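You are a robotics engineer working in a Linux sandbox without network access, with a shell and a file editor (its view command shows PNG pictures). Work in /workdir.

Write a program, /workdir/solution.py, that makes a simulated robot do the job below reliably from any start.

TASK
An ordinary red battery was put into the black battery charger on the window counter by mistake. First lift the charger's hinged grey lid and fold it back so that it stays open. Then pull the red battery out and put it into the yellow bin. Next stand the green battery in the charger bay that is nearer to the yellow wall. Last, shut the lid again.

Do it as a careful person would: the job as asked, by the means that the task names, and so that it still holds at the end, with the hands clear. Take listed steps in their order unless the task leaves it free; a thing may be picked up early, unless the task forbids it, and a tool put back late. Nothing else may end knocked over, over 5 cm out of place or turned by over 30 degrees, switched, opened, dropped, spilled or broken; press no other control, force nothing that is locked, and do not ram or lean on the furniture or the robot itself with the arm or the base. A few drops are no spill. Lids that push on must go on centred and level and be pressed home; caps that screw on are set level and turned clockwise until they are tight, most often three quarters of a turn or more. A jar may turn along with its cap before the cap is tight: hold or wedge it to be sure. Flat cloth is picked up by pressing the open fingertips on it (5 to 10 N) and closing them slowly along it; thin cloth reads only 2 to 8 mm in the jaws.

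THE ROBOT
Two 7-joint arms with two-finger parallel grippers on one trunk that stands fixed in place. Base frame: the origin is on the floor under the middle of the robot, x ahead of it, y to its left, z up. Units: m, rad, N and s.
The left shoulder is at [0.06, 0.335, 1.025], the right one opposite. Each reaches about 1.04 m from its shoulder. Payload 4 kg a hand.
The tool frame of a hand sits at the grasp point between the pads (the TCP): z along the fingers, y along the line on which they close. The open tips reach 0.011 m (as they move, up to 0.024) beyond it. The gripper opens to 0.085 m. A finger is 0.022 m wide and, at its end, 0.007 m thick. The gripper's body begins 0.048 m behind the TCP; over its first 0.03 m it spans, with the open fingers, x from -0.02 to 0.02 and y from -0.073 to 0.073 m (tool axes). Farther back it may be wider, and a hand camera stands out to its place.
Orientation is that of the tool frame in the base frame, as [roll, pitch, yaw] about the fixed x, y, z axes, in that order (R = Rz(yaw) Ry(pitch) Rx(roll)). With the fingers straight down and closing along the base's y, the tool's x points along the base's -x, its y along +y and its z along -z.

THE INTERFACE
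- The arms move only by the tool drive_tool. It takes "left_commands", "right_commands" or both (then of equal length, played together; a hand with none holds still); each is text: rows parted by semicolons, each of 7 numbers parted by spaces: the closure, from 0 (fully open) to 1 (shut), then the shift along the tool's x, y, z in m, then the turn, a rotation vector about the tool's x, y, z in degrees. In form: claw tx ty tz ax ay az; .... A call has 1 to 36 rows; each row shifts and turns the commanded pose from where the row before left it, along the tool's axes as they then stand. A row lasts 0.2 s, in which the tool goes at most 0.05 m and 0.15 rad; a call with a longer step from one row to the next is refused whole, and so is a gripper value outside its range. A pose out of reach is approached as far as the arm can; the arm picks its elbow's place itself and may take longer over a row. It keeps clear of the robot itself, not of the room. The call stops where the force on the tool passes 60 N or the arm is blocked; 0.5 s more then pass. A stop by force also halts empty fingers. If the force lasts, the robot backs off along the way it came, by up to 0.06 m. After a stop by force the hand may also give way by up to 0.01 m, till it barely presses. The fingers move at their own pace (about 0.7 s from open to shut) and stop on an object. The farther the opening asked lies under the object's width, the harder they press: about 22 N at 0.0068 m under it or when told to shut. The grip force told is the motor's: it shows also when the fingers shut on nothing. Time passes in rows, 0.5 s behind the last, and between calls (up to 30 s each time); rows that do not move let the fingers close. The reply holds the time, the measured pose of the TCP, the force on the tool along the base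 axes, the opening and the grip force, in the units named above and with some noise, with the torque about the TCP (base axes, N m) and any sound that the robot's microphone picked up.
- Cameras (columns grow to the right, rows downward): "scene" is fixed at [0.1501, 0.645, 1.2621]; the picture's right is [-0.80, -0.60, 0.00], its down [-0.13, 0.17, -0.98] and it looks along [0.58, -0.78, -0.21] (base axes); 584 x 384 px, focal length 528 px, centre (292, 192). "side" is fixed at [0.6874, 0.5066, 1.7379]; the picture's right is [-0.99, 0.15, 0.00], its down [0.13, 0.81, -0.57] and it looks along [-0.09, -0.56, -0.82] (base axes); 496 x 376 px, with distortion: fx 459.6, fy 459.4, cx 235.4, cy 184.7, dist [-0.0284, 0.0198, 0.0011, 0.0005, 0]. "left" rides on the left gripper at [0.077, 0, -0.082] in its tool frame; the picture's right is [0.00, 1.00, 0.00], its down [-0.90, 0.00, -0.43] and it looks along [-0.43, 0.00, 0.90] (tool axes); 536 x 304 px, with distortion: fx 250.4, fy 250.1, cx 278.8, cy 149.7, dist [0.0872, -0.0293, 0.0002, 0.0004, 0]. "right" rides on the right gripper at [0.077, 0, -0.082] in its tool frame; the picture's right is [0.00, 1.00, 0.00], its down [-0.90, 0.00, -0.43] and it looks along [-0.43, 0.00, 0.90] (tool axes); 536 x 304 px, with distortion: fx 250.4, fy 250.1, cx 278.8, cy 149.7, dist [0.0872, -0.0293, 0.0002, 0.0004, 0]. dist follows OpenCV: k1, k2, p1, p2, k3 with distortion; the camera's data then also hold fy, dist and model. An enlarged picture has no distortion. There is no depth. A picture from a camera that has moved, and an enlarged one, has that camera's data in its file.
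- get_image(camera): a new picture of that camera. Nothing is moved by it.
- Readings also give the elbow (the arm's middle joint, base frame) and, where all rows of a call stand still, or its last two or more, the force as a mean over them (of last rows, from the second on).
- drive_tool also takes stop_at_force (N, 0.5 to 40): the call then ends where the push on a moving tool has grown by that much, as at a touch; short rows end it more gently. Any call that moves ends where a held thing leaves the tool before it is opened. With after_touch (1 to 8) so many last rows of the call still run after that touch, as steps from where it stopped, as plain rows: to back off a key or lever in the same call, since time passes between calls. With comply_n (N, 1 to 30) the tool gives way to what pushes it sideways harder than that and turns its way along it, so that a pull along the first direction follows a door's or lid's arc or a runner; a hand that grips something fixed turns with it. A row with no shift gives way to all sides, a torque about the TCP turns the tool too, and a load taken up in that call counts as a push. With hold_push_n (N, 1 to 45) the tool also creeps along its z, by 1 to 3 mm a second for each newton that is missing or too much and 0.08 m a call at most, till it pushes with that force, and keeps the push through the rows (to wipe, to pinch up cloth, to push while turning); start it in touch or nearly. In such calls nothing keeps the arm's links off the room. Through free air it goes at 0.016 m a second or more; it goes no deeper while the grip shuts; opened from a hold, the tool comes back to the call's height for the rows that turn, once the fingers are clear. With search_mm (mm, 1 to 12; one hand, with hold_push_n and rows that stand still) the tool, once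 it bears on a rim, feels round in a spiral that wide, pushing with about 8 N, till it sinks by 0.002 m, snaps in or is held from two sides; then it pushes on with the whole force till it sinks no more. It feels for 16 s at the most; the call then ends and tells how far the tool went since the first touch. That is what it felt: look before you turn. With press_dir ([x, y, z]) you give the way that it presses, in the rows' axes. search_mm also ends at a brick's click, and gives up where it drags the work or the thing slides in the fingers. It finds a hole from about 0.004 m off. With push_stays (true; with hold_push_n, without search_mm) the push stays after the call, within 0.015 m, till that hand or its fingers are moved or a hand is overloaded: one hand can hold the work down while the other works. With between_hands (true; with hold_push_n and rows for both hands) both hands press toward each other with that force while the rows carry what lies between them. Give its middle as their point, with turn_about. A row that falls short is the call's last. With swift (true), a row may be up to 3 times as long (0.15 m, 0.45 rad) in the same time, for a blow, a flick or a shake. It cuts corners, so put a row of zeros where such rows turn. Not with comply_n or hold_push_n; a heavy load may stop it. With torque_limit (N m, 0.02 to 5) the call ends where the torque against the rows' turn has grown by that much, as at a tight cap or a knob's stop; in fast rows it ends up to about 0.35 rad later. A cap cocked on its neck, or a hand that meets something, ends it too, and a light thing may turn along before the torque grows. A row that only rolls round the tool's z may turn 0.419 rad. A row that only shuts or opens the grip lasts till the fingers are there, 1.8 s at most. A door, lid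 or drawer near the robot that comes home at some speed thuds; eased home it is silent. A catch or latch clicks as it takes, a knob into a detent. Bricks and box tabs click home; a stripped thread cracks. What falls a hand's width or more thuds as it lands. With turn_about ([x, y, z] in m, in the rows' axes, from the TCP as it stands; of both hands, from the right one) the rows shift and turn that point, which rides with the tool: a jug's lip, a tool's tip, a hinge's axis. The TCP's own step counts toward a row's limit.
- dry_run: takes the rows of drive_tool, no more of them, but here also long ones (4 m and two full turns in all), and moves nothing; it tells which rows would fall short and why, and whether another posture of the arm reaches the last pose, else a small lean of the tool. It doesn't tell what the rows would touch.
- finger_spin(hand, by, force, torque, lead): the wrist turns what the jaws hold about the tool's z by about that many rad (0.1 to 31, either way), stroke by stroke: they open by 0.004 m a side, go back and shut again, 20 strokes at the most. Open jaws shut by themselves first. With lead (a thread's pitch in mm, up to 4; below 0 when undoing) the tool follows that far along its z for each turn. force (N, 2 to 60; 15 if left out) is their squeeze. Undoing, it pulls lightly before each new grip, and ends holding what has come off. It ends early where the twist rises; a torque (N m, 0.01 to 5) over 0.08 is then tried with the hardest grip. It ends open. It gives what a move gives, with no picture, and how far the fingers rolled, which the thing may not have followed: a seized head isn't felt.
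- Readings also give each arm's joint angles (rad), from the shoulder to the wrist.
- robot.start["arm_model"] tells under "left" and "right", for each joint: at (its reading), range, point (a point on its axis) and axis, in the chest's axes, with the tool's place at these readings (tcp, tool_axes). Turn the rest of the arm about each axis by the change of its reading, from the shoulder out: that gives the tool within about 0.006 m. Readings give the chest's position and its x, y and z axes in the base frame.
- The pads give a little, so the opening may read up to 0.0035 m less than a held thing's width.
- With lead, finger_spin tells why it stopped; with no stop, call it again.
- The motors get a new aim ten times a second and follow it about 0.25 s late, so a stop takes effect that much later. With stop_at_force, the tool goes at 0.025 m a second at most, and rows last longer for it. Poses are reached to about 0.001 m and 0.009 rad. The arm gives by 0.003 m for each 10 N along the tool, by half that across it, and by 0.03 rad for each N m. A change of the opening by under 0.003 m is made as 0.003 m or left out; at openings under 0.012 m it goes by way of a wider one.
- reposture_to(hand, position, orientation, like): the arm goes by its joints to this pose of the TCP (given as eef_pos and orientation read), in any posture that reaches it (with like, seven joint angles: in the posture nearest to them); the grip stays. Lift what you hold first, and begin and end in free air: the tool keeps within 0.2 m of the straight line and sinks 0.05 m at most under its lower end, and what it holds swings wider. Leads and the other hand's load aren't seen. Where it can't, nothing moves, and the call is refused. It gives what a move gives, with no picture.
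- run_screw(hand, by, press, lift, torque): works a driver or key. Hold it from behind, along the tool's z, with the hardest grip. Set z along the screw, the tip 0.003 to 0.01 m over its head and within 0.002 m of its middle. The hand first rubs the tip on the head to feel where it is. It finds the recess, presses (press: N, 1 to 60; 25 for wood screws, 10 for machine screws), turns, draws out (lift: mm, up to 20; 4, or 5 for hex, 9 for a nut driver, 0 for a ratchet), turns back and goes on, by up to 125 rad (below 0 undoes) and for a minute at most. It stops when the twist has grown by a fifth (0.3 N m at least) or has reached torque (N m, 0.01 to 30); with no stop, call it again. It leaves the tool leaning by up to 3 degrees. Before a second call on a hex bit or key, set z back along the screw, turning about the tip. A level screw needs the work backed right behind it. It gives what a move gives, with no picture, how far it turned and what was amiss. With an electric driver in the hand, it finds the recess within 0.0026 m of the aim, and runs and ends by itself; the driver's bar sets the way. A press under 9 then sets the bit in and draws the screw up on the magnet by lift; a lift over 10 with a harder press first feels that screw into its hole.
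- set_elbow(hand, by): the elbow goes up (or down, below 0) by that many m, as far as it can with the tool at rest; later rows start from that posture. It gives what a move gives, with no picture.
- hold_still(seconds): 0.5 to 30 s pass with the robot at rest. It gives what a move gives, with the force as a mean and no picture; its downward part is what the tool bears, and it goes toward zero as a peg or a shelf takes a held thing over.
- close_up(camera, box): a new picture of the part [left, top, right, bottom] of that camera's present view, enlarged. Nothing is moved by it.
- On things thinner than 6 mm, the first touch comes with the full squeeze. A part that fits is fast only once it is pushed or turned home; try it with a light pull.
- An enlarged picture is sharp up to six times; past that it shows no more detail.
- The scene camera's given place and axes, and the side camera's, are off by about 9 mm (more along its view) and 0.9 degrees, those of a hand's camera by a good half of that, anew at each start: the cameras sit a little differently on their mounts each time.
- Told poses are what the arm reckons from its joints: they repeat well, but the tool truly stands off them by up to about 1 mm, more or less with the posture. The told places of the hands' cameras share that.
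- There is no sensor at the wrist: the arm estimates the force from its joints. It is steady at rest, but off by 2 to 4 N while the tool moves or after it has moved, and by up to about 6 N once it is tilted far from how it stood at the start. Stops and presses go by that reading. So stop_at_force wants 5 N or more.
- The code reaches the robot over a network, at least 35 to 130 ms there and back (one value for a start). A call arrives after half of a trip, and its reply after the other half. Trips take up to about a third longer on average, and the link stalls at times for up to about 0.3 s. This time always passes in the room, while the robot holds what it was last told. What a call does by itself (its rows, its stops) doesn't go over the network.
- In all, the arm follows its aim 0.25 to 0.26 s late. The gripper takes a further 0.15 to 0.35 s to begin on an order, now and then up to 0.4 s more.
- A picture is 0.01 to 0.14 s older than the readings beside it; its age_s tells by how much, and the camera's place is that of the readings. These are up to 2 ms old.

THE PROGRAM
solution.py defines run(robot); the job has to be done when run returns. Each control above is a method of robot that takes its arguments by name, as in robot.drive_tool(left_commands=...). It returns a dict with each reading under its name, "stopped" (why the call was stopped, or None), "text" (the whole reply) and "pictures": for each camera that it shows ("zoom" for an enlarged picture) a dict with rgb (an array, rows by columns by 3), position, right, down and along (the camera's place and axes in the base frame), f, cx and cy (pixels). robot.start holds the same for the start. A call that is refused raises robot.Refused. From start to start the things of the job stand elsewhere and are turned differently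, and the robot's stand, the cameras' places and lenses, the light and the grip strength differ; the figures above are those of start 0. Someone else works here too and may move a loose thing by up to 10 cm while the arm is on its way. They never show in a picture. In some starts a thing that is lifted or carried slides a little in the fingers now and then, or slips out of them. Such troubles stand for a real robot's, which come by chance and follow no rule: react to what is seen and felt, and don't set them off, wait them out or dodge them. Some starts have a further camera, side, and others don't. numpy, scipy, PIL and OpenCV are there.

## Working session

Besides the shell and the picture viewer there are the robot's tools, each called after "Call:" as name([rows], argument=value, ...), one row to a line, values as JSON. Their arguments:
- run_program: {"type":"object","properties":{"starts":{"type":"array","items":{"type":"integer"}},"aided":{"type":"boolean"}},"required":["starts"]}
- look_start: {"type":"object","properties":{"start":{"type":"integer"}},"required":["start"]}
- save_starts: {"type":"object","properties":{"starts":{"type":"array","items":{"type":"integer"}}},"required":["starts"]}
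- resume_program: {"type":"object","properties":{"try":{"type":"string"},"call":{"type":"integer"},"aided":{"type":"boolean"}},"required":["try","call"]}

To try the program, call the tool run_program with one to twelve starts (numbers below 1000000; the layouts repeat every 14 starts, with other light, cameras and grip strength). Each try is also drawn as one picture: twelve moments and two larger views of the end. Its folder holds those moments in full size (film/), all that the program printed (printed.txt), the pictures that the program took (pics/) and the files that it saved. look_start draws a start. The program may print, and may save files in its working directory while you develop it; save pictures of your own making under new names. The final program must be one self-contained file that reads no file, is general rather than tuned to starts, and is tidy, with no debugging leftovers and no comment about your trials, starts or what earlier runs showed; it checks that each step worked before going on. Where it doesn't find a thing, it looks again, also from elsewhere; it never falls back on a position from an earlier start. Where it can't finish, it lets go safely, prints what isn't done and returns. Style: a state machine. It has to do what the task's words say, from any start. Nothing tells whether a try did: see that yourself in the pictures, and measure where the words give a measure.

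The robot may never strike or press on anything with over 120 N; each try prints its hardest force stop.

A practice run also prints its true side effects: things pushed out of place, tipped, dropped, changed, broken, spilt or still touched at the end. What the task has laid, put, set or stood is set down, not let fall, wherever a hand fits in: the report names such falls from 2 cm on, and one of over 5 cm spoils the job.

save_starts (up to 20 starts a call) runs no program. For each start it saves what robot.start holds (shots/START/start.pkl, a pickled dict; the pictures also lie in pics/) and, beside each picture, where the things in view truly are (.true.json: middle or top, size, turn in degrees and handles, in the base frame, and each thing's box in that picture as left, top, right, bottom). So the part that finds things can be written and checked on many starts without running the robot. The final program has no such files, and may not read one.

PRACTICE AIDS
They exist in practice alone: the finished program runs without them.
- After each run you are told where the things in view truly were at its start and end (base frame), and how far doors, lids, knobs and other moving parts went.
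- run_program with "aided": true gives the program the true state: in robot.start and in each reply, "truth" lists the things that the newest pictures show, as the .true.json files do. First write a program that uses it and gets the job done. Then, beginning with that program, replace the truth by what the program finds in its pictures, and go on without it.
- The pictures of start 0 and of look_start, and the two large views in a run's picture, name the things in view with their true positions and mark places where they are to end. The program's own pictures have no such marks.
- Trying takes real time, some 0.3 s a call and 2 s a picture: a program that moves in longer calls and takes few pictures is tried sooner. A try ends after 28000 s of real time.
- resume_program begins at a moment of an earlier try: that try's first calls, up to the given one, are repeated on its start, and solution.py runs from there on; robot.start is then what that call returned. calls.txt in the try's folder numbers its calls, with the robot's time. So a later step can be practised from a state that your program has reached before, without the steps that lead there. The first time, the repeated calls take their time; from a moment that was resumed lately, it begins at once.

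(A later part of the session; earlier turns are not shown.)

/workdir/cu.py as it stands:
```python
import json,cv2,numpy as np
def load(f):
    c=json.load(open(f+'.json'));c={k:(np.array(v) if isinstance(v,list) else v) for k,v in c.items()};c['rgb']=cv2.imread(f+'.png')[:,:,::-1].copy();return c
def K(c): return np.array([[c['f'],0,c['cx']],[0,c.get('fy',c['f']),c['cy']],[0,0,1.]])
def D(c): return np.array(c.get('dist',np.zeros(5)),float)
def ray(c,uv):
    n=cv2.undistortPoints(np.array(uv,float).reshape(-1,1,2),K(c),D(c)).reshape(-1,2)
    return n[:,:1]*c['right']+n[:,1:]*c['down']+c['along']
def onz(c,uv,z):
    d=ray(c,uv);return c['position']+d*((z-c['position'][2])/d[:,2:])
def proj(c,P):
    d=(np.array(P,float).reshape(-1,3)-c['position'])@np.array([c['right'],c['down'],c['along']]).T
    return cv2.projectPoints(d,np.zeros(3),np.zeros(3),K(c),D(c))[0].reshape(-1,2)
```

View /workdir/v/a.png

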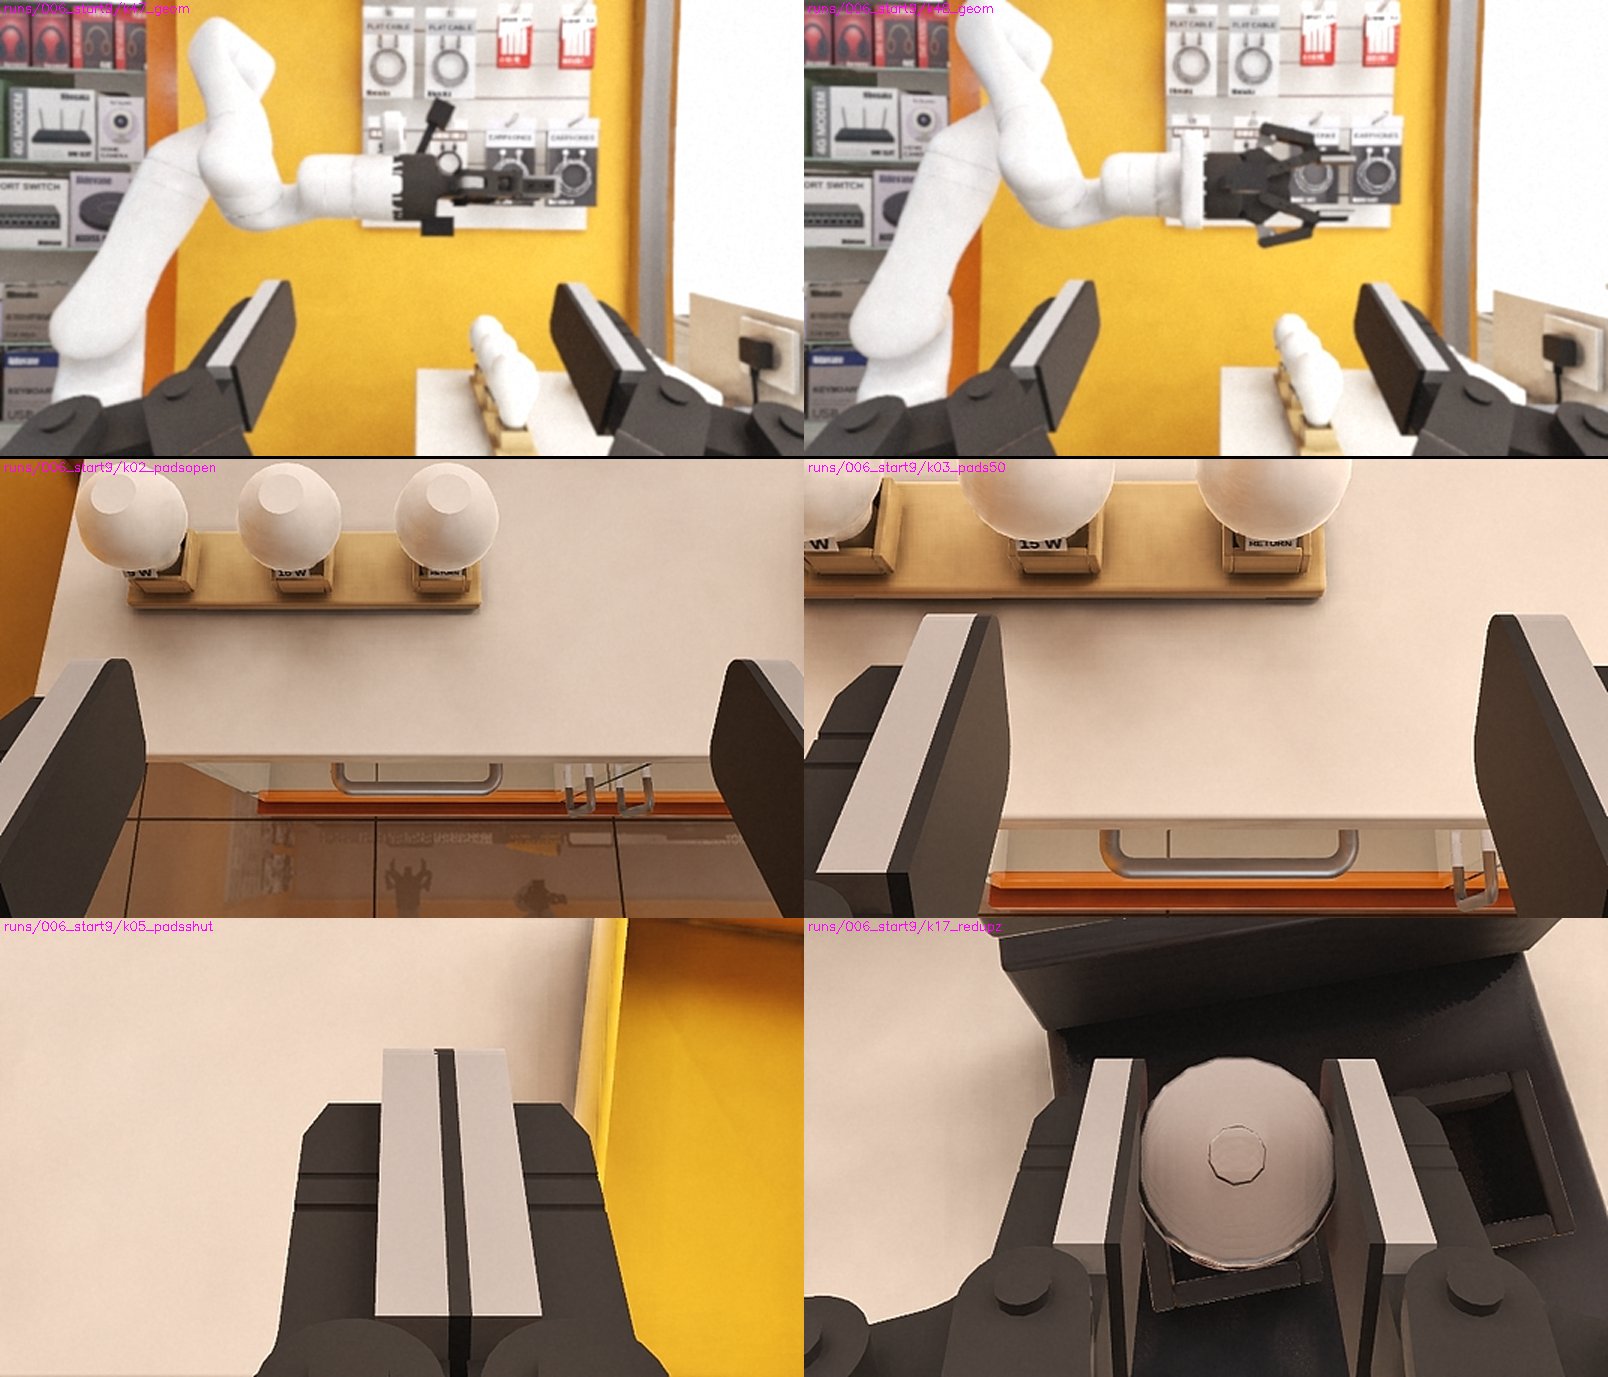

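```bash
cd /workdir; cat >> cu.py <<'E'
import pickle,glob
from scipy.spatial.transform import Rotation as Rot
np.set_printoptions(precision=4,suppress=True,linewidth=200)
def kload(f):
    f=f[:-4] if f[-4]=='.' else f
    d=pickle.load(open(f+'.pkl','rb'));c=d['pic'];c['rgb']=cv2.imread(f+'.png')[:,:,::-1].copy();d['pictures']={'x':c};return d,c
def pose(d,h='left'): return np.array(d[h+'_eef_pos']),Rot.from_euler('xyz',d[h+'_orientation']).as_matrix()
E
python3 - <<'E'
from cu import *
fs=sorted(glob.glob('runs/006_start9/k*_geom.png'))
d,c=kload(fs[0]);print([k for k in d if k not in('pic','all','truth','pictures')])
p=np.array([.62,.2,1.2]);R=np.array([[0,0,1],[0,-1,0],[1,0,0.]])
def f(uv,y=.2):
    r=ray(c,np.array(uv)/1.5);P=c['position']+r*((y-c['position'][1])/r[:,1:2]);return ((P-p)@R)[:,[0,2]].round(3).tolist()
print('tip',f([(560,178),(560,194)],.17));print('cam',f([(432,98),(455,107),(448,130),(425,122)],.19));print('box',f([(421,218),(454,218),(421,236),(454,236)],.19))
print('base',f([(403,152),(403,220),(438,155),(440,215),(452,170),(452,200)]));print('wrist',f([(298,153),(298,221),(383,112),(403,112),(240,230),(200,170)]))
d,c=kload(fs[1])
print('fingers',f([(1265-804,123),(1265-804,248),(1312-804,135),(1312-804,236),(1355-804,157),(1355-804,218),(1185-804,131),(1185-804,229)]))
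d,c=kload(glob.glob('runs/006_start9/k*_padsshut.png')[0]);print([k for k in d if k not in('pic','all','truth','pictures')],c.keys())
E
```

```text
['stopped', 'text', 'taken']
tip [[0.009, 0.02], [-0.007, 0.02]]
cam [[0.095, -0.106], [0.085, -0.082], [0.061, -0.089], [0.07, -0.113]]
box [[-0.031, -0.117], [-0.031, -0.082], [-0.05, -0.117], [-0.05, -0.082]]
base [[0.04, -0.137], [-0.033, -0.137], [0.037, -0.099], [-0.027, -0.097], [0.021, -0.084], [-0.011, -0.084]]
wrist [[0.039, -0.249], [-0.034, -0.25], [0.083, -0.158], [0.083, -0.137], [-0.044, -0.31], [0.02, -0.351]]
fingers [[0.07, -0.075], [-0.064, -0.074], [0.057, -0.024], [-0.051, -0.024], [0.033, 0.021], [-0.032, 0.022], [0.062, -0.16], [-0.044, -0.161]]
['stopped', 'text', '3.28 times; it has an f, cx and cy of its own'] dict_keys(['position', 'right', 'down', 'along', 'f', 'cx', 'cy', 'age_s', 'rgb'])
```

```bash
cd /workdir
python3 - <<'E'
from cu import *
for i in range(0,20,3):
    s=pickle.load(open(f'shots/{i}/start.pkl','rb'))
    for h in('left','right'):
        p,R=pose(s,h);c=s['pictures'][h]
        print(i,h,(c['position']-p)@R,c['along']@R,c['right']@R,c['f'],c['cx'],c['cy'],c['dist'][:2])
E
mkdir -p src; cat > src/a_head.py <<'E'
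"""Swap the red battery in the charger for the green one.

The left hand does the work and finds everything with its own camera; the right hand
only lends its camera for a look from the side.  Job, at the end, is the state machine.
"""
import itertools
from collections import namedtuple

import cv2
import numpy as np
from scipy import ndimage
from scipy.optimize import least_squares
from scipy.spatial.transform import Rotation

X, Y, Z = np.eye(3)


class Trouble(Exception):
    """A step did not go as it should."""


# ---------------------------------------------------------------- geometry

def unit(v):
    return v / np.linalg.norm(v)


def turn(axis, degrees):
    return Rotation.from_rotvec(np.radians(degrees) * np.asarray(axis, float)).as_matrix()


def angle_between(a, b):
    return float(np.degrees(np.arccos(np.clip(unit(a) @ unit(b), -1, 1))))


def heading_of(v):
    return float(np.degrees(np.arctan2(v[1], v[0])))


def wrap(degrees):
    return (degrees + 180) % 360 - 180


def aim(tilt, heading=0.0):
    """Tool axes with the fingers tilted from straight down toward a heading, camera on top."""
    return turn(Z, heading) @ turn(Y, -tilt) @ np.diag([1.0, -1.0, -1.0])


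def square_to(axis):
    """Two unit vectors that make a right-handed frame with the axis."""
    first = unit(np.cross(X if abs(axis[0]) < 0.8 else Y, axis))
    return first, np.cross(axis, first)


ROUND = np.array([unit(np.array(v, float)) for v in itertools.product((0, 0.5, 1), repeat=3) if max(v) == 1])


def box(xs, ys, zs, radius=0.0):
    """The corners of a box, rounded with the given radius."""
    corners = np.array(list(itertools.product(sorted(xs), sorted(ys), sorted(zs))), float)
    if not radius:
        return corners
    signs = np.array(list(itertools.product((-1, 1), repeat=3)))
    return (corners[:, None] + radius * signs[:, None] * (ROUND - 1)).reshape(-1, 3)


def rings(centre, axis, levels, count=32):
    """Circles round an axis; levels holds (place along the axis, radius) pairs."""
    u, v = square_to(axis)
    phase = np.arange(count)[:, None] * 2 * np.pi / count
    circle = np.cos(phase) * u + np.sin(phase) * v
    return np.vstack([centre + along * axis + radius * circle for along, radius in levels])


E
cat > src/b_view.py <<'E'
# ---------------------------------------------------------------- pictures and outline fitting

class View:
    """An undistorted picture with its pinhole camera; free marks the pixels that show the room."""

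    def __init__(self, picture, mount=np.zeros(6)):
        self.f, self.centre = picture["f"], np.array([picture["cx"], picture["cy"]])
        rgb = np.ascontiguousarray(picture["rgb"], dtype=np.uint8)
        self.free = np.ones(rgb.shape[:2], np.uint8)
        if picture.get("dist") is not None:
            cx, cy = self.centre
            lens = np.array([[self.f, 0, cx], [0, picture.get("fy", self.f), cy], [0, 0, 1]])
            plain = np.array([[self.f, 0, cx], [0, self.f, cy], [0, 0, 1]])
            maps = cv2.initUndistortRectifyMap(lens, np.array(picture["dist"], float), None, plain,
                                               rgb.shape[1::-1], cv2.CV_32FC1)
            rgb = cv2.remap(rgb, *maps, cv2.INTER_LINEAR, borderMode=cv2.BORDER_REPLICATE)
            self.free = cv2.remap(self.free, *maps, cv2.INTER_NEAREST)
        self.rgb = cv2.GaussianBlur(rgb.astype(np.float32), (0, 0), 0.7)
        told = Rotation.from_matrix(np.array([picture[k] for k in ("right", "down", "along")]).T).as_matrix()
        self.told = np.array(picture["position"], float), told
        self.origin = self.told[0] + told @ mount[:3]
        self.axes = told @ Rotation.from_rotvec(mount[3:]).as_matrix()

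    def depth(self, points):
        return (points - self.origin) @ self.axes[:, 2]

    def project(self, points):
        local = (points - self.origin) @ self.axes
        return self.centre + self.f * local[..., :2] / np.maximum(local[..., 2:], 0.005)

    def rays(self, pixels):
        plane = (np.asarray(pixels, float) - self.centre) / self.f
        return np.concatenate([plane, np.ones_like(plane[..., :1])], -1) @ self.axes.T

    def on_level(self, pixels, height):
        rays = self.rays(pixels)
        return self.origin + rays * (height - self.origin[2]) / np.minimum(rays[..., 2:], -1e-3)

    def cover(self, parts, grow=0):
        """The pixels that convex parts cover."""
        mask = np.zeros_like(self.free)
        for part in parts:
            pixels = np.clip(self.project(part), -2e4, 2e4)
            cv2.fillConvexPoly(mask, cv2.convexHull(np.round(pixels * 8).astype(np.int32)), 1, shift=3)
        return spread(mask, grow)

    def hide(self, parts, grow=2):
        self.free = self.free & (1 - self.cover(parts, grow))


def spread(mask, pixels):
    """Grow a mask, or shrink it for a negative number of pixels."""
    if not pixels:
        return mask
    kernel = cv2.getStructuringElement(cv2.MORPH_ELLIPSE, (2 * abs(int(pixels)) + 1,) * 2)
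    return (cv2.dilate if pixels > 0 else cv2.erode)(mask, kernel)


def sample(image, pixels, how=cv2.INTER_LINEAR):
    """Values of an image at rows by columns of pixels; zero outside it."""
    return cv2.remap(image, np.ascontiguousarray(pixels, dtype=np.float32), None, how)


# A convex piece of a model.  step tells how the picture changes on leaving its outline:
# 1 brighter, -1 darker, 0 anyhow.  hidden_by lists the other pieces that blot the outline out.
Piece = namedtuple("Piece", "points step hidden_by", defaults=(0, ()))
Fit = namedtuple("Fit", "values support count")


def outline(view, pieces, spacing=5.0):
    """Marks along the visible outlines: the two corners of each, its share between them, normal, step."""
    pixels = [view.project(piece.points) for piece in pieces]
    first = np.cumsum([0] + [len(p) for p in pixels])
    marks = []
    for piece, corners, offset in zip(pieces, pixels, first):
        if piece.step is None:
            continue
        hull = cv2.convexHull(corners.astype(np.float32), returnPoints=False).ravel()
        after = np.roll(hull, -1)
        sides = corners[after] - corners[hull]
        lengths = np.maximum(np.linalg.norm(sides, axis=1), 1e-6)
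        ends = np.cumsum(lengths)
        places = np.arange(spacing / 2, min(ends[-1], 2e4), spacing)
        if not len(places):
            continue
        side = np.searchsorted(ends, places)
        share = 1 - (ends[side] - places) / lengths[side]
        spots = corners[hull[side]] + share[:, None] * sides[side]
        normals = sides[side][:, ::-1] * [1, -1] / lengths[side, None]
        normals *= np.sign(((spots - corners.mean(0)) * normals).sum(1))[:, None]
        free = view.free & (1 - view.cover([pieces[k].points for k in piece.hidden_by]))
        probes = spots[:, None] + normals[:, None] * np.array([2.0, 4.0])[:, None]
        seen = sample(free, probes, cv2.INTER_NEAREST).all(1)
        seen &= sample(view.free, (spots - 3 * normals)[:, None], cv2.INTER_NEAREST)[:, 0] > 0
        marks.append(np.column_stack([hull[side] + offset, after[side] + offset, share, normals,
                                      np.full(len(side), piece.step)])[seen])
    return np.vstack(marks) if marks else np.zeros((0, 6))


def mark_pixels(view, pieces, marks):
    pixels = view.project(np.vstack([piece.points for piece in pieces]))
    share = marks[:, 2:3]
    return pixels[marks[:, 0].astype(int)] * (1 - share) + pixels[marks[:, 1].astype(int)] * share


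def find_edges(view, spots, normals, steps, reach):
    """How far along each normal the nearest clear edge lies, and its strength."""
    offsets = np.arange(-np.ceil(reach) - 2, np.ceil(reach) + 3)
    line = spots[:, None] + normals[:, None] * offsets[:, None]
    along = normals[:, None, ::-1] * [1, -1]
    profile = np.sqrt(sum(sample(view.rgb, line + k * along) for k in (-1.5, 0, 1.5)) / 3 + 8)
    change = profile[:, 2:] - profile[:, :-2]
    strength = np.where(steps[:, None] == 0, np.sqrt((change ** 2).mean(2)),
                        np.maximum(change.mean(2) * steps[:, None], 0))
    free = sample(view.free, line, cv2.INTER_NEAREST) > 0
    peak = strength[:, 1:-1]
    usable = (peak >= strength[:, :-2]) & (peak >= strength[:, 2:]) & free[:, :-4] & free[:, 4:]
    score = usable * peak * np.exp(-(offsets[2:-2] / reach) ** 2)
    rows, best = np.arange(len(spots)), score.argmax(1)
    before, top, behind = (strength[rows, best + k] for k in range(3))
    fine = np.clip(0.5 * (before - behind) / np.minimum(before - 2 * top + behind, -1e-6), -0.5, 0.5)
    return offsets[best + 2] + fine, top * usable[rows, best]


def fit_outline(views, model, guess, doubt, reaches, start=None):
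    """Move a model's values till its outlines lie on the pictures' edges.

    model(values) gives the pieces; doubt is how far each value may be from the guess;
    reaches are the search distances in metres, round by round.  The support is the share
    of the outline that ends up on an edge.
    """
    guess, doubt = np.array(guess, float), np.array(doubt, float)
    values = guess if start is None else np.array(start, float)
    support, count = 0.0, 0
    for reach in reaches:
        pieces, found = model(values), []
        for view in views:
            marks = outline(view, pieces)
            if len(marks):
                scale = view.f / max(view.depth(pieces[0].points).mean(), 0.03)
                spots, normals = mark_pixels(view, pieces, marks), marks[:, 3:5]
                shift, strength = find_edges(view, spots, normals, marks[:, 5], max(reach * scale, 2.0))
                found.append((view, marks, spots + shift[:, None] * normals, strength,
                              max(reach * scale / 4, 0.5), max(0.0004 * scale, 1.0)))
        if not found:
            return Fit(values, 0.0, 0)
        strength = np.concatenate([item[3] for item in found])
        slack, near = (np.concatenate([np.full(len(item[3]), item[k]) for item in found]) for k in (4, 5))
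        weight = np.clip((strength - 0.1) / 0.6, 0, 1)

        def misses(trial):
            moved = model(trial)
            return np.concatenate([((mark_pixels(view, moved, marks) - edge) * marks[:, 3:5]).sum(1)
                                   for view, marks, edge, *_ in found])

        miss = misses(values)
        slope = np.array([(misses(values + 0.01 * step) - miss) / 0.01 for step in np.diag(doubt)]).T
        move = np.zeros(len(values))
        for _ in range(8):
            trust = 0.1 * weight / (slack ** 2 + (miss + slope @ move) ** 2)
            move = -np.linalg.solve(slope.T * trust @ slope + np.eye(len(values)),
                                    slope.T * trust @ miss + (values - guess) / doubt)
        values = values + move * doubt
        support = float(np.mean((np.abs(misses(values)) < near) & (strength > 0.25)))
        count = len(strength)
    return Fit(values, support, count)


E
cat > dv.py <<'E'
from cu import *
import glob as _g
def src(*names):
    return ''.join(open(f).read() for f in sorted(_g.glob('/workdir/src/*.py')) if not names or f.split('/')[-1][0] in names)
RUNS=['runs/005_start0','runs/005_start1']+[f'runs/006_start{i}' for i in range(2,14)]
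def kf(run,tag,n=0):
    fs=sorted(_g.glob(f'{run}/k*_{tag}.png'));return kload(fs[n]) if len(fs)>n else (None,None)
def draw(S,view,pieces,sc=1):
    im=np.clip(view.rgb,0,255).astype(np.uint8)[:,:,::-1].copy();im[view.free==0]=(im[view.free==0]*.7+np.array([60,0,0])).astype(np.uint8)
    im=cv2.resize(im,None,fx=sc,fy=sc,interpolation=cv2.INTER_CUBIC)
    if pieces:
        m=S['outline'](view,pieces)
        for u,v in S['mark_pixels'](view,pieces,m): cv2.circle(im,(int(((u+.5)*sc-.5)*8),int(((v+.5)*sc-.5)*8)),6,(255,0,255),-1,shift=3)
    return im
def tile(ims,cols,out='v/a.png',labels=None):
    H=max(i.shape[0] for i in ims);W=max(i.shape[1] for i in ims)
    rows=-(-len(ims)//cols);c=np.zeros((rows*H,cols*W,3),np.uint8)
    for k,i in enumerate(ims):
        i=i.copy()
        if labels: cv2.putText(i,str(labels[k]),(3,14),0,.5,(0,0,255),1)
        c[k//cols*H:k//cols*H+i.shape[0],k%cols*W:k%cols*W+i.shape[1]]=i
    cv2.imwrite(out,c)
E
python3 - <<'E'
from dv import *
# pad corners in start 9 / start 0 with nominal mount
CP=np.array([.077,0,-.082]);a=np.radians(25.5);CR=np.array([[0,1,0],[-np.cos(a),0,-np.sin(a)],[-np.sin(a),0,np.cos(a)]]).T
d,c=kf('runs/006_start9','padsshut')
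def f(uv):
    n=np.c_[(np.array(uv)/1.5-[c['cx'],c['cy']])/c['f'],np.ones(len(uv))]@CR.T
    return CP+n*((.011-CP[0])/n[:,:1])
print(f([(383,130),(435,130),(453,130),(504,130),(375,397),(449,397),(472,397),(542,397)]))
E
```

```text
0 left [ 0.0761  0.0008 -0.0801] [-0.4299 -0.001   0.9028] [0.0002 1.     0.0012] 250.4 278.8 149.7 [ 0.0872 -0.0293]
0 right [ 0.0774  0.0007 -0.0813] [-0.4305 -0.0014  0.9026] [-0.0014  1.      0.001 ] 250.4 278.8 149.7 [ 0.0872 -0.0293]
3 left [ 0.0763  0.0011 -0.08  ] [-0.4316 -0.0005  0.9021] [0.0015 1.     0.0013] 250.4 278.8 149.7 [ 0.0872 -0.0293]
3 right [ 0.0786  0.0008 -0.0807] [-0.4301  0.0005  0.9028] [0.0016 1.     0.0002] 250.4 278.8 149.7 [ 0.0872 -0.0293]
6 left [ 0.0763  0.0009 -0.0799] [-0.4308  0.0003  0.9024] [-0.0012  1.     -0.0009] 250.4 278.8 149.7 [ 0.0872 -0.0293]
6 right [ 0.0789  0.0008 -0.0808] [-0.4301  0.0008  0.9028] [-0.0014  1.     -0.0015] 250.4 278.8 149.7 [ 0.0872 -0.0293]
9 left [ 0.0765  0.0011 -0.08  ] [-0.4302  0.0002  0.9026] [0.0017 1.     0.0005] 250.4 278.8 149.7 [ 0.0872 -0.0293]
9 right [ 0.0777  0.0008 -0.0812] [-0.43    0.0007  0.9028] [ 0.0016  1.     -0.0001] 250.4 278.8 149.7 [ 0.0872 -0.0293]
12 left [ 0.0761  0.001  -0.0799] [-0.4307  0.0006  0.9025] [ 0.0003  1.     -0.0004] 250.4 278.8 149.7 [ 0.0872 -0.0293]
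12 right [ 0.0777  0.0007 -0.0815] [-0.4302  0.0004  0.9027] [-0.0006  1.     -0.0006] 250.4 278.8 149.7 [ 0.0872 -0.0293]
15 left [ 0.0762  0.0011 -0.08  ] [-0.4294  0.0001  0.9031] [0.0007 1.     0.0002] 250.4 278.8 149.7 [ 0.0872 -0.0293]
15 right [ 0.0775  0.0008 -0.0813] [-0.4293  0.0017  0.9032] [ 0.0001  1.     -0.0018] 250.4 278.8 149.7 [ 0.0872 -0.0293]
18 left [ 0.0761  0.0009 -0.0799] [-0.4304  0.0001  0.9027] [0.0005 1.     0.    ] 250.4 278.8 149.7 [ 0.0872 -0.0293]
18 right [ 0.0775  0.0008 -0.0813] [-0.4315  0.0002  0.9022] [-0.0009  1.     -0.0006] 250.4 278.8 149.7 [ 0.0872 -0.0293]
[[ 0.011  -0.002   0.0218]
 [ 0.011   0.0031  0.0218]
 [ 0.011   0.0049  0.0218]
 [ 0.011   0.01    0.0218]
 [ 0.011  -0.0021 -0.0142]
 [ 0.011   0.0033 -0.0142]
 [ 0.011   0.005  -0.0142]
 [ 0.011   0.0101 -0.0142]]
```

```bash
cd /workdir && ls && ls src && cat src/a_head.py && cat src/b_view.py
```

```text
cu.py
devlib.py
dv.py
exp.py
kin.py
lg.sh
mk.py
mont.py
pics
runs
shots
solution.py
src
start0
summ.py
v
a_head.py
b_view.py
"""Swap the red battery in the charger for the green one.

The left hand does the work and finds everything with its own camera; the right hand
only lends its camera for a look from the side.  Job, at the end, is the state machine.
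"""
import itertools
from collections import namedtuple

import cv2
import numpy as np
from scipy import ndimage
from scipy.optimize import least_squares
from scipy.spatial.transform import Rotation

X, Y, Z = np.eye(3)


class Trouble(Exception):
    """A step did not go as it should."""


# ---------------------------------------------------------------- geometry

def unit(v):
    return v / np.linalg.norm(v)


def turn(axis, degrees):
    return Rotation.from_rotvec(np.radians(degrees) * np.asarray(axis, float)).as_matrix()


def angle_between(a, b):
    return float(np.degrees(np.arccos(np.clip(unit(a) @ unit(b), -1, 1))))


def heading_of(v):
    return float(np.degrees(np.arctan2(v[1], v[0])))


def wrap(degrees):
    return (degrees + 180) % 360 - 180


def aim(tilt, heading=0.0):
    """Tool axes with the fingers tilted from straight down toward a heading, camera on top."""
    return turn(Z, heading) @ turn(Y, -tilt) @ np.diag([1.0, -1.0, -1.0])


def square_to(axis):
    """Two unit vectors that make a right-handed frame with the axis."""
    first = unit(np.cross(X if abs(axis[0]) < 0.8 else Y, axis))
    return first, np.cross(axis, first)


ROUND = np.array([unit(np.array(v, float)) for v in itertools.product((0, 0.5, 1), repeat=3) if max(v) == 1])


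def box(xs, ys, zs, radius=0.0):
    """The corners of a box, rounded with the given radius."""
    corners = np.array(list(itertools.product(sorted(xs), sorted(ys), sorted(zs))), float)
    if not radius:
        return corners
    signs = np.array(list(itertools.product((-1, 1), repeat=3)))
    return (corners[:, None] + radius * signs[:, None] * (ROUND - 1)).reshape(-1, 3)


def rings(centre, axis, levels, count=32):
    """Circles round an axis; levels holds (place along the axis, radius) pairs."""
    u, v = square_to(axis)
    phase = np.arange(count)[:, None] * 2 * np.pi / count
    circle = np.cos(phase) * u + np.sin(phase) * v
    return np.vstack([centre + along * axis + radius * circle for along, radius in levels])


# ---------------------------------------------------------------- pictures and outline fitting

class View:
    """An undistorted picture with its pinhole camera; free marks the pixels that show the room."""

    def __init__(self, picture, mount=np.zeros(6)):
        self.f, self.centre = picture["f"], np.array([picture["cx"], picture["cy"]])
        rgb = np.ascontiguousarray(picture["rgb"], dtype=np.uint8)
        self.free = np.ones(rgb.shape[:2], np.uint8)
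        if picture.get("dist") is not None:
            cx, cy = self.centre
            lens = np.array([[self.f, 0, cx], [0, picture.get("fy", self.f), cy], [0, 0, 1]])
            plain = np.array([[self.f, 0, cx], [0, self.f, cy], [0, 0, 1]])
            maps = cv2.initUndistortRectifyMap(lens, np.array(picture["dist"], float), None, plain,
                                               rgb.shape[1::-1], cv2.CV_32FC1)
            rgb = cv2.remap(rgb, *maps, cv2.INTER_LINEAR, borderMode=cv2.BORDER_REPLICATE)
            self.free = cv2.remap(self.free, *maps, cv2.INTER_NEAREST)
        self.rgb = cv2.GaussianBlur(rgb.astype(np.float32), (0, 0), 0.7)
        told = Rotation.from_matrix(np.array([picture[k] for k in ("right", "down", "along")]).T).as_matrix()
        self.told = np.array(picture["position"], float), told
        self.origin = self.told[0] + told @ mount[:3]
        self.axes = told @ Rotation.from_rotvec(mount[3:]).as_matrix()

    def depth(self, points):
        return (points - self.origin) @ self.axes[:, 2]

    def project(self, points):
        local = (points - self.origin) @ self.axes
        return self.centre + self.f * local[..., :2] / np.maximum(local[..., 2:], 0.005)

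    def rays(self, pixels):
        plane = (np.asarray(pixels, float) - self.centre) / self.f
        return np.concatenate([plane, np.ones_like(plane[..., :1])], -1) @ self.axes.T

    def on_level(self, pixels, height):
        rays = self.rays(pixels)
        return self.origin + rays * (height - self.origin[2]) / np.minimum(rays[..., 2:], -1e-3)

    def cover(self, parts, grow=0):
        """The pixels that convex parts cover."""
        mask = np.zeros_like(self.free)
        for part in parts:
            pixels = np.clip(self.project(part), -2e4, 2e4)
            cv2.fillConvexPoly(mask, cv2.convexHull(np.round(pixels * 8).astype(np.int32)), 1, shift=3)
        return spread(mask, grow)

    def hide(self, parts, grow=2):
        self.free = self.free & (1 - self.cover(parts, grow))


def spread(mask, pixels):
    """Grow a mask, or shrink it for a negative number of pixels."""
    if not pixels:
        return mask
    kernel = cv2.getStructuringElement(cv2.MORPH_ELLIPSE, (2 * abs(int(pixels)) + 1,) * 2)
    return (cv2.dilate if pixels > 0 else cv2.erode)(mask, kernel)


def sample(image, pixels, how=cv2.INTER_LINEAR):
    """Values of an image at rows by columns of pixels; zero outside it."""
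    return cv2.remap(image, np.ascontiguousarray(pixels, dtype=np.float32), None, how)


# A convex piece of a model.  step tells how the picture changes on leaving its outline:
# 1 brighter, -1 darker, 0 anyhow.  hidden_by lists the other pieces that blot the outline out.
Piece = namedtuple("Piece", "points step hidden_by", defaults=(0, ()))
Fit = namedtuple("Fit", "values support count")


def outline(view, pieces, spacing=5.0):
    """Marks along the visible outlines: the two corners of each, its share between them, normal, step."""
    pixels = [view.project(piece.points) for piece in pieces]
    first = np.cumsum([0] + [len(p) for p in pixels])
    marks = []
    for piece, corners, offset in zip(pieces, pixels, first):
        if piece.step is None:
            continue
        hull = cv2.convexHull(corners.astype(np.float32), returnPoints=False).ravel()
        after = np.roll(hull, -1)
        sides = corners[after] - corners[hull]
        lengths = np.maximum(np.linalg.norm(sides, axis=1), 1e-6)
        ends = np.cumsum(lengths)
        places = np.arange(spacing / 2, min(ends[-1], 2e4), spacing)
        if not len(places):
            continue
        side = np.searchsorted(ends, places)
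        share = 1 - (ends[side] - places) / lengths[side]
        spots = corners[hull[side]] + share[:, None] * sides[side]
        normals = sides[side][:, ::-1] * [1, -1] / lengths[side, None]
        normals *= np.sign(((spots - corners.mean(0)) * normals).sum(1))[:, None]
        free = view.free & (1 - view.cover([pieces[k].points for k in piece.hidden_by]))
        probes = spots[:, None] + normals[:, None] * np.array([2.0, 4.0])[:, None]
        seen = sample(free, probes, cv2.INTER_NEAREST).all(1)
        seen &= sample(view.free, (spots - 3 * normals)[:, None], cv2.INTER_NEAREST)[:, 0] > 0
        marks.append(np.column_stack([hull[side] + offset, after[side] + offset, share, normals,
                                      np.full(len(side), piece.step)])[seen])
    return np.vstack(marks) if marks else np.zeros((0, 6))


def mark_pixels(view, pieces, marks):
    pixels = view.project(np.vstack([piece.points for piece in pieces]))
    share = marks[:, 2:3]
    return pixels[marks[:, 0].astype(int)] * (1 - share) + pixels[marks[:, 1].astype(int)] * share


def find_edges(view, spots, normals, steps, reach):
    """How far along each normal the nearest clear edge lies, and its strength."""
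    offsets = np.arange(-np.ceil(reach) - 2, np.ceil(reach) + 3)
    line = spots[:, None] + normals[:, None] * offsets[:, None]
    along = normals[:, None, ::-1] * [1, -1]
    profile = np.sqrt(sum(sample(view.rgb, line + k * along) for k in (-1.5, 0, 1.5)) / 3 + 8)
    change = profile[:, 2:] - profile[:, :-2]
    strength = np.where(steps[:, None] == 0, np.sqrt((change ** 2).mean(2)),
                        np.maximum(change.mean(2) * steps[:, None], 0))
    free = sample(view.free, line, cv2.INTER_NEAREST) > 0
    peak = strength[:, 1:-1]
    usable = (peak >= strength[:, :-2]) & (peak >= strength[:, 2:]) & free[:, :-4] & free[:, 4:]
    score = usable * peak * np.exp(-(offsets[2:-2] / reach) ** 2)
    rows, best = np.arange(len(spots)), score.argmax(1)
    before, top, behind = (strength[rows, best + k] for k in range(3))
    fine = np.clip(0.5 * (before - behind) / np.minimum(before - 2 * top + behind, -1e-6), -0.5, 0.5)
    return offsets[best + 2] + fine, top * usable[rows, best]


def fit_outline(views, model, guess, doubt, reaches, start=None):
    """Move a model's values till its outlines lie on the pictures' edges.

    model(values) gives the pieces; doubt is how far each value may be from the guess;
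    reaches are the search distances in metres, round by round.  The support is the share
    of the outline that ends up on an edge.
    """
    guess, doubt = np.array(guess, float), np.array(doubt, float)
    values = guess if start is None else np.array(start, float)
    support, count = 0.0, 0
    for reach in reaches:
        pieces, found = model(values), []
        for view in views:
            marks = outline(view, pieces)
            if len(marks):
                scale = view.f / max(view.depth(pieces[0].points).mean(), 0.03)
                spots, normals = mark_pixels(view, pieces, marks), marks[:, 3:5]
                shift, strength = find_edges(view, spots, normals, marks[:, 5], max(reach * scale, 2.0))
                found.append((view, marks, spots + shift[:, None] * normals, strength,
                              max(reach * scale / 4, 0.5), max(0.0004 * scale, 1.0)))
        if not found:
            return Fit(values, 0.0, 0)
        strength = np.concatenate([item[3] for item in found])
        slack, near = (np.concatenate([np.full(len(item[3]), item[k]) for item in found]) for k in (4, 5))
        weight = np.clip((strength - 0.1) / 0.6, 0, 1)

        def misses(trial):
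            moved = model(trial)
            return np.concatenate([((mark_pixels(view, moved, marks) - edge) * marks[:, 3:5]).sum(1)
                                   for view, marks, edge, *_ in found])

        miss = misses(values)
        slope = np.array([(misses(values + 0.01 * step) - miss) / 0.01 for step in np.diag(doubt)]).T
        move = np.zeros(len(values))
        for _ in range(8):
            trust = 0.1 * weight / (slack ** 2 + (miss + slope @ move) ** 2)
            move = -np.linalg.solve(slope.T * trust @ slope + np.eye(len(values)),
                                    slope.T * trust @ miss + (values - guess) / doubt)
        values = values + move * doubt
        support = float(np.mean((np.abs(misses(values)) < near) & (strength > 0.25)))
        count = len(strength)
    return Fit(values, support, count)
```

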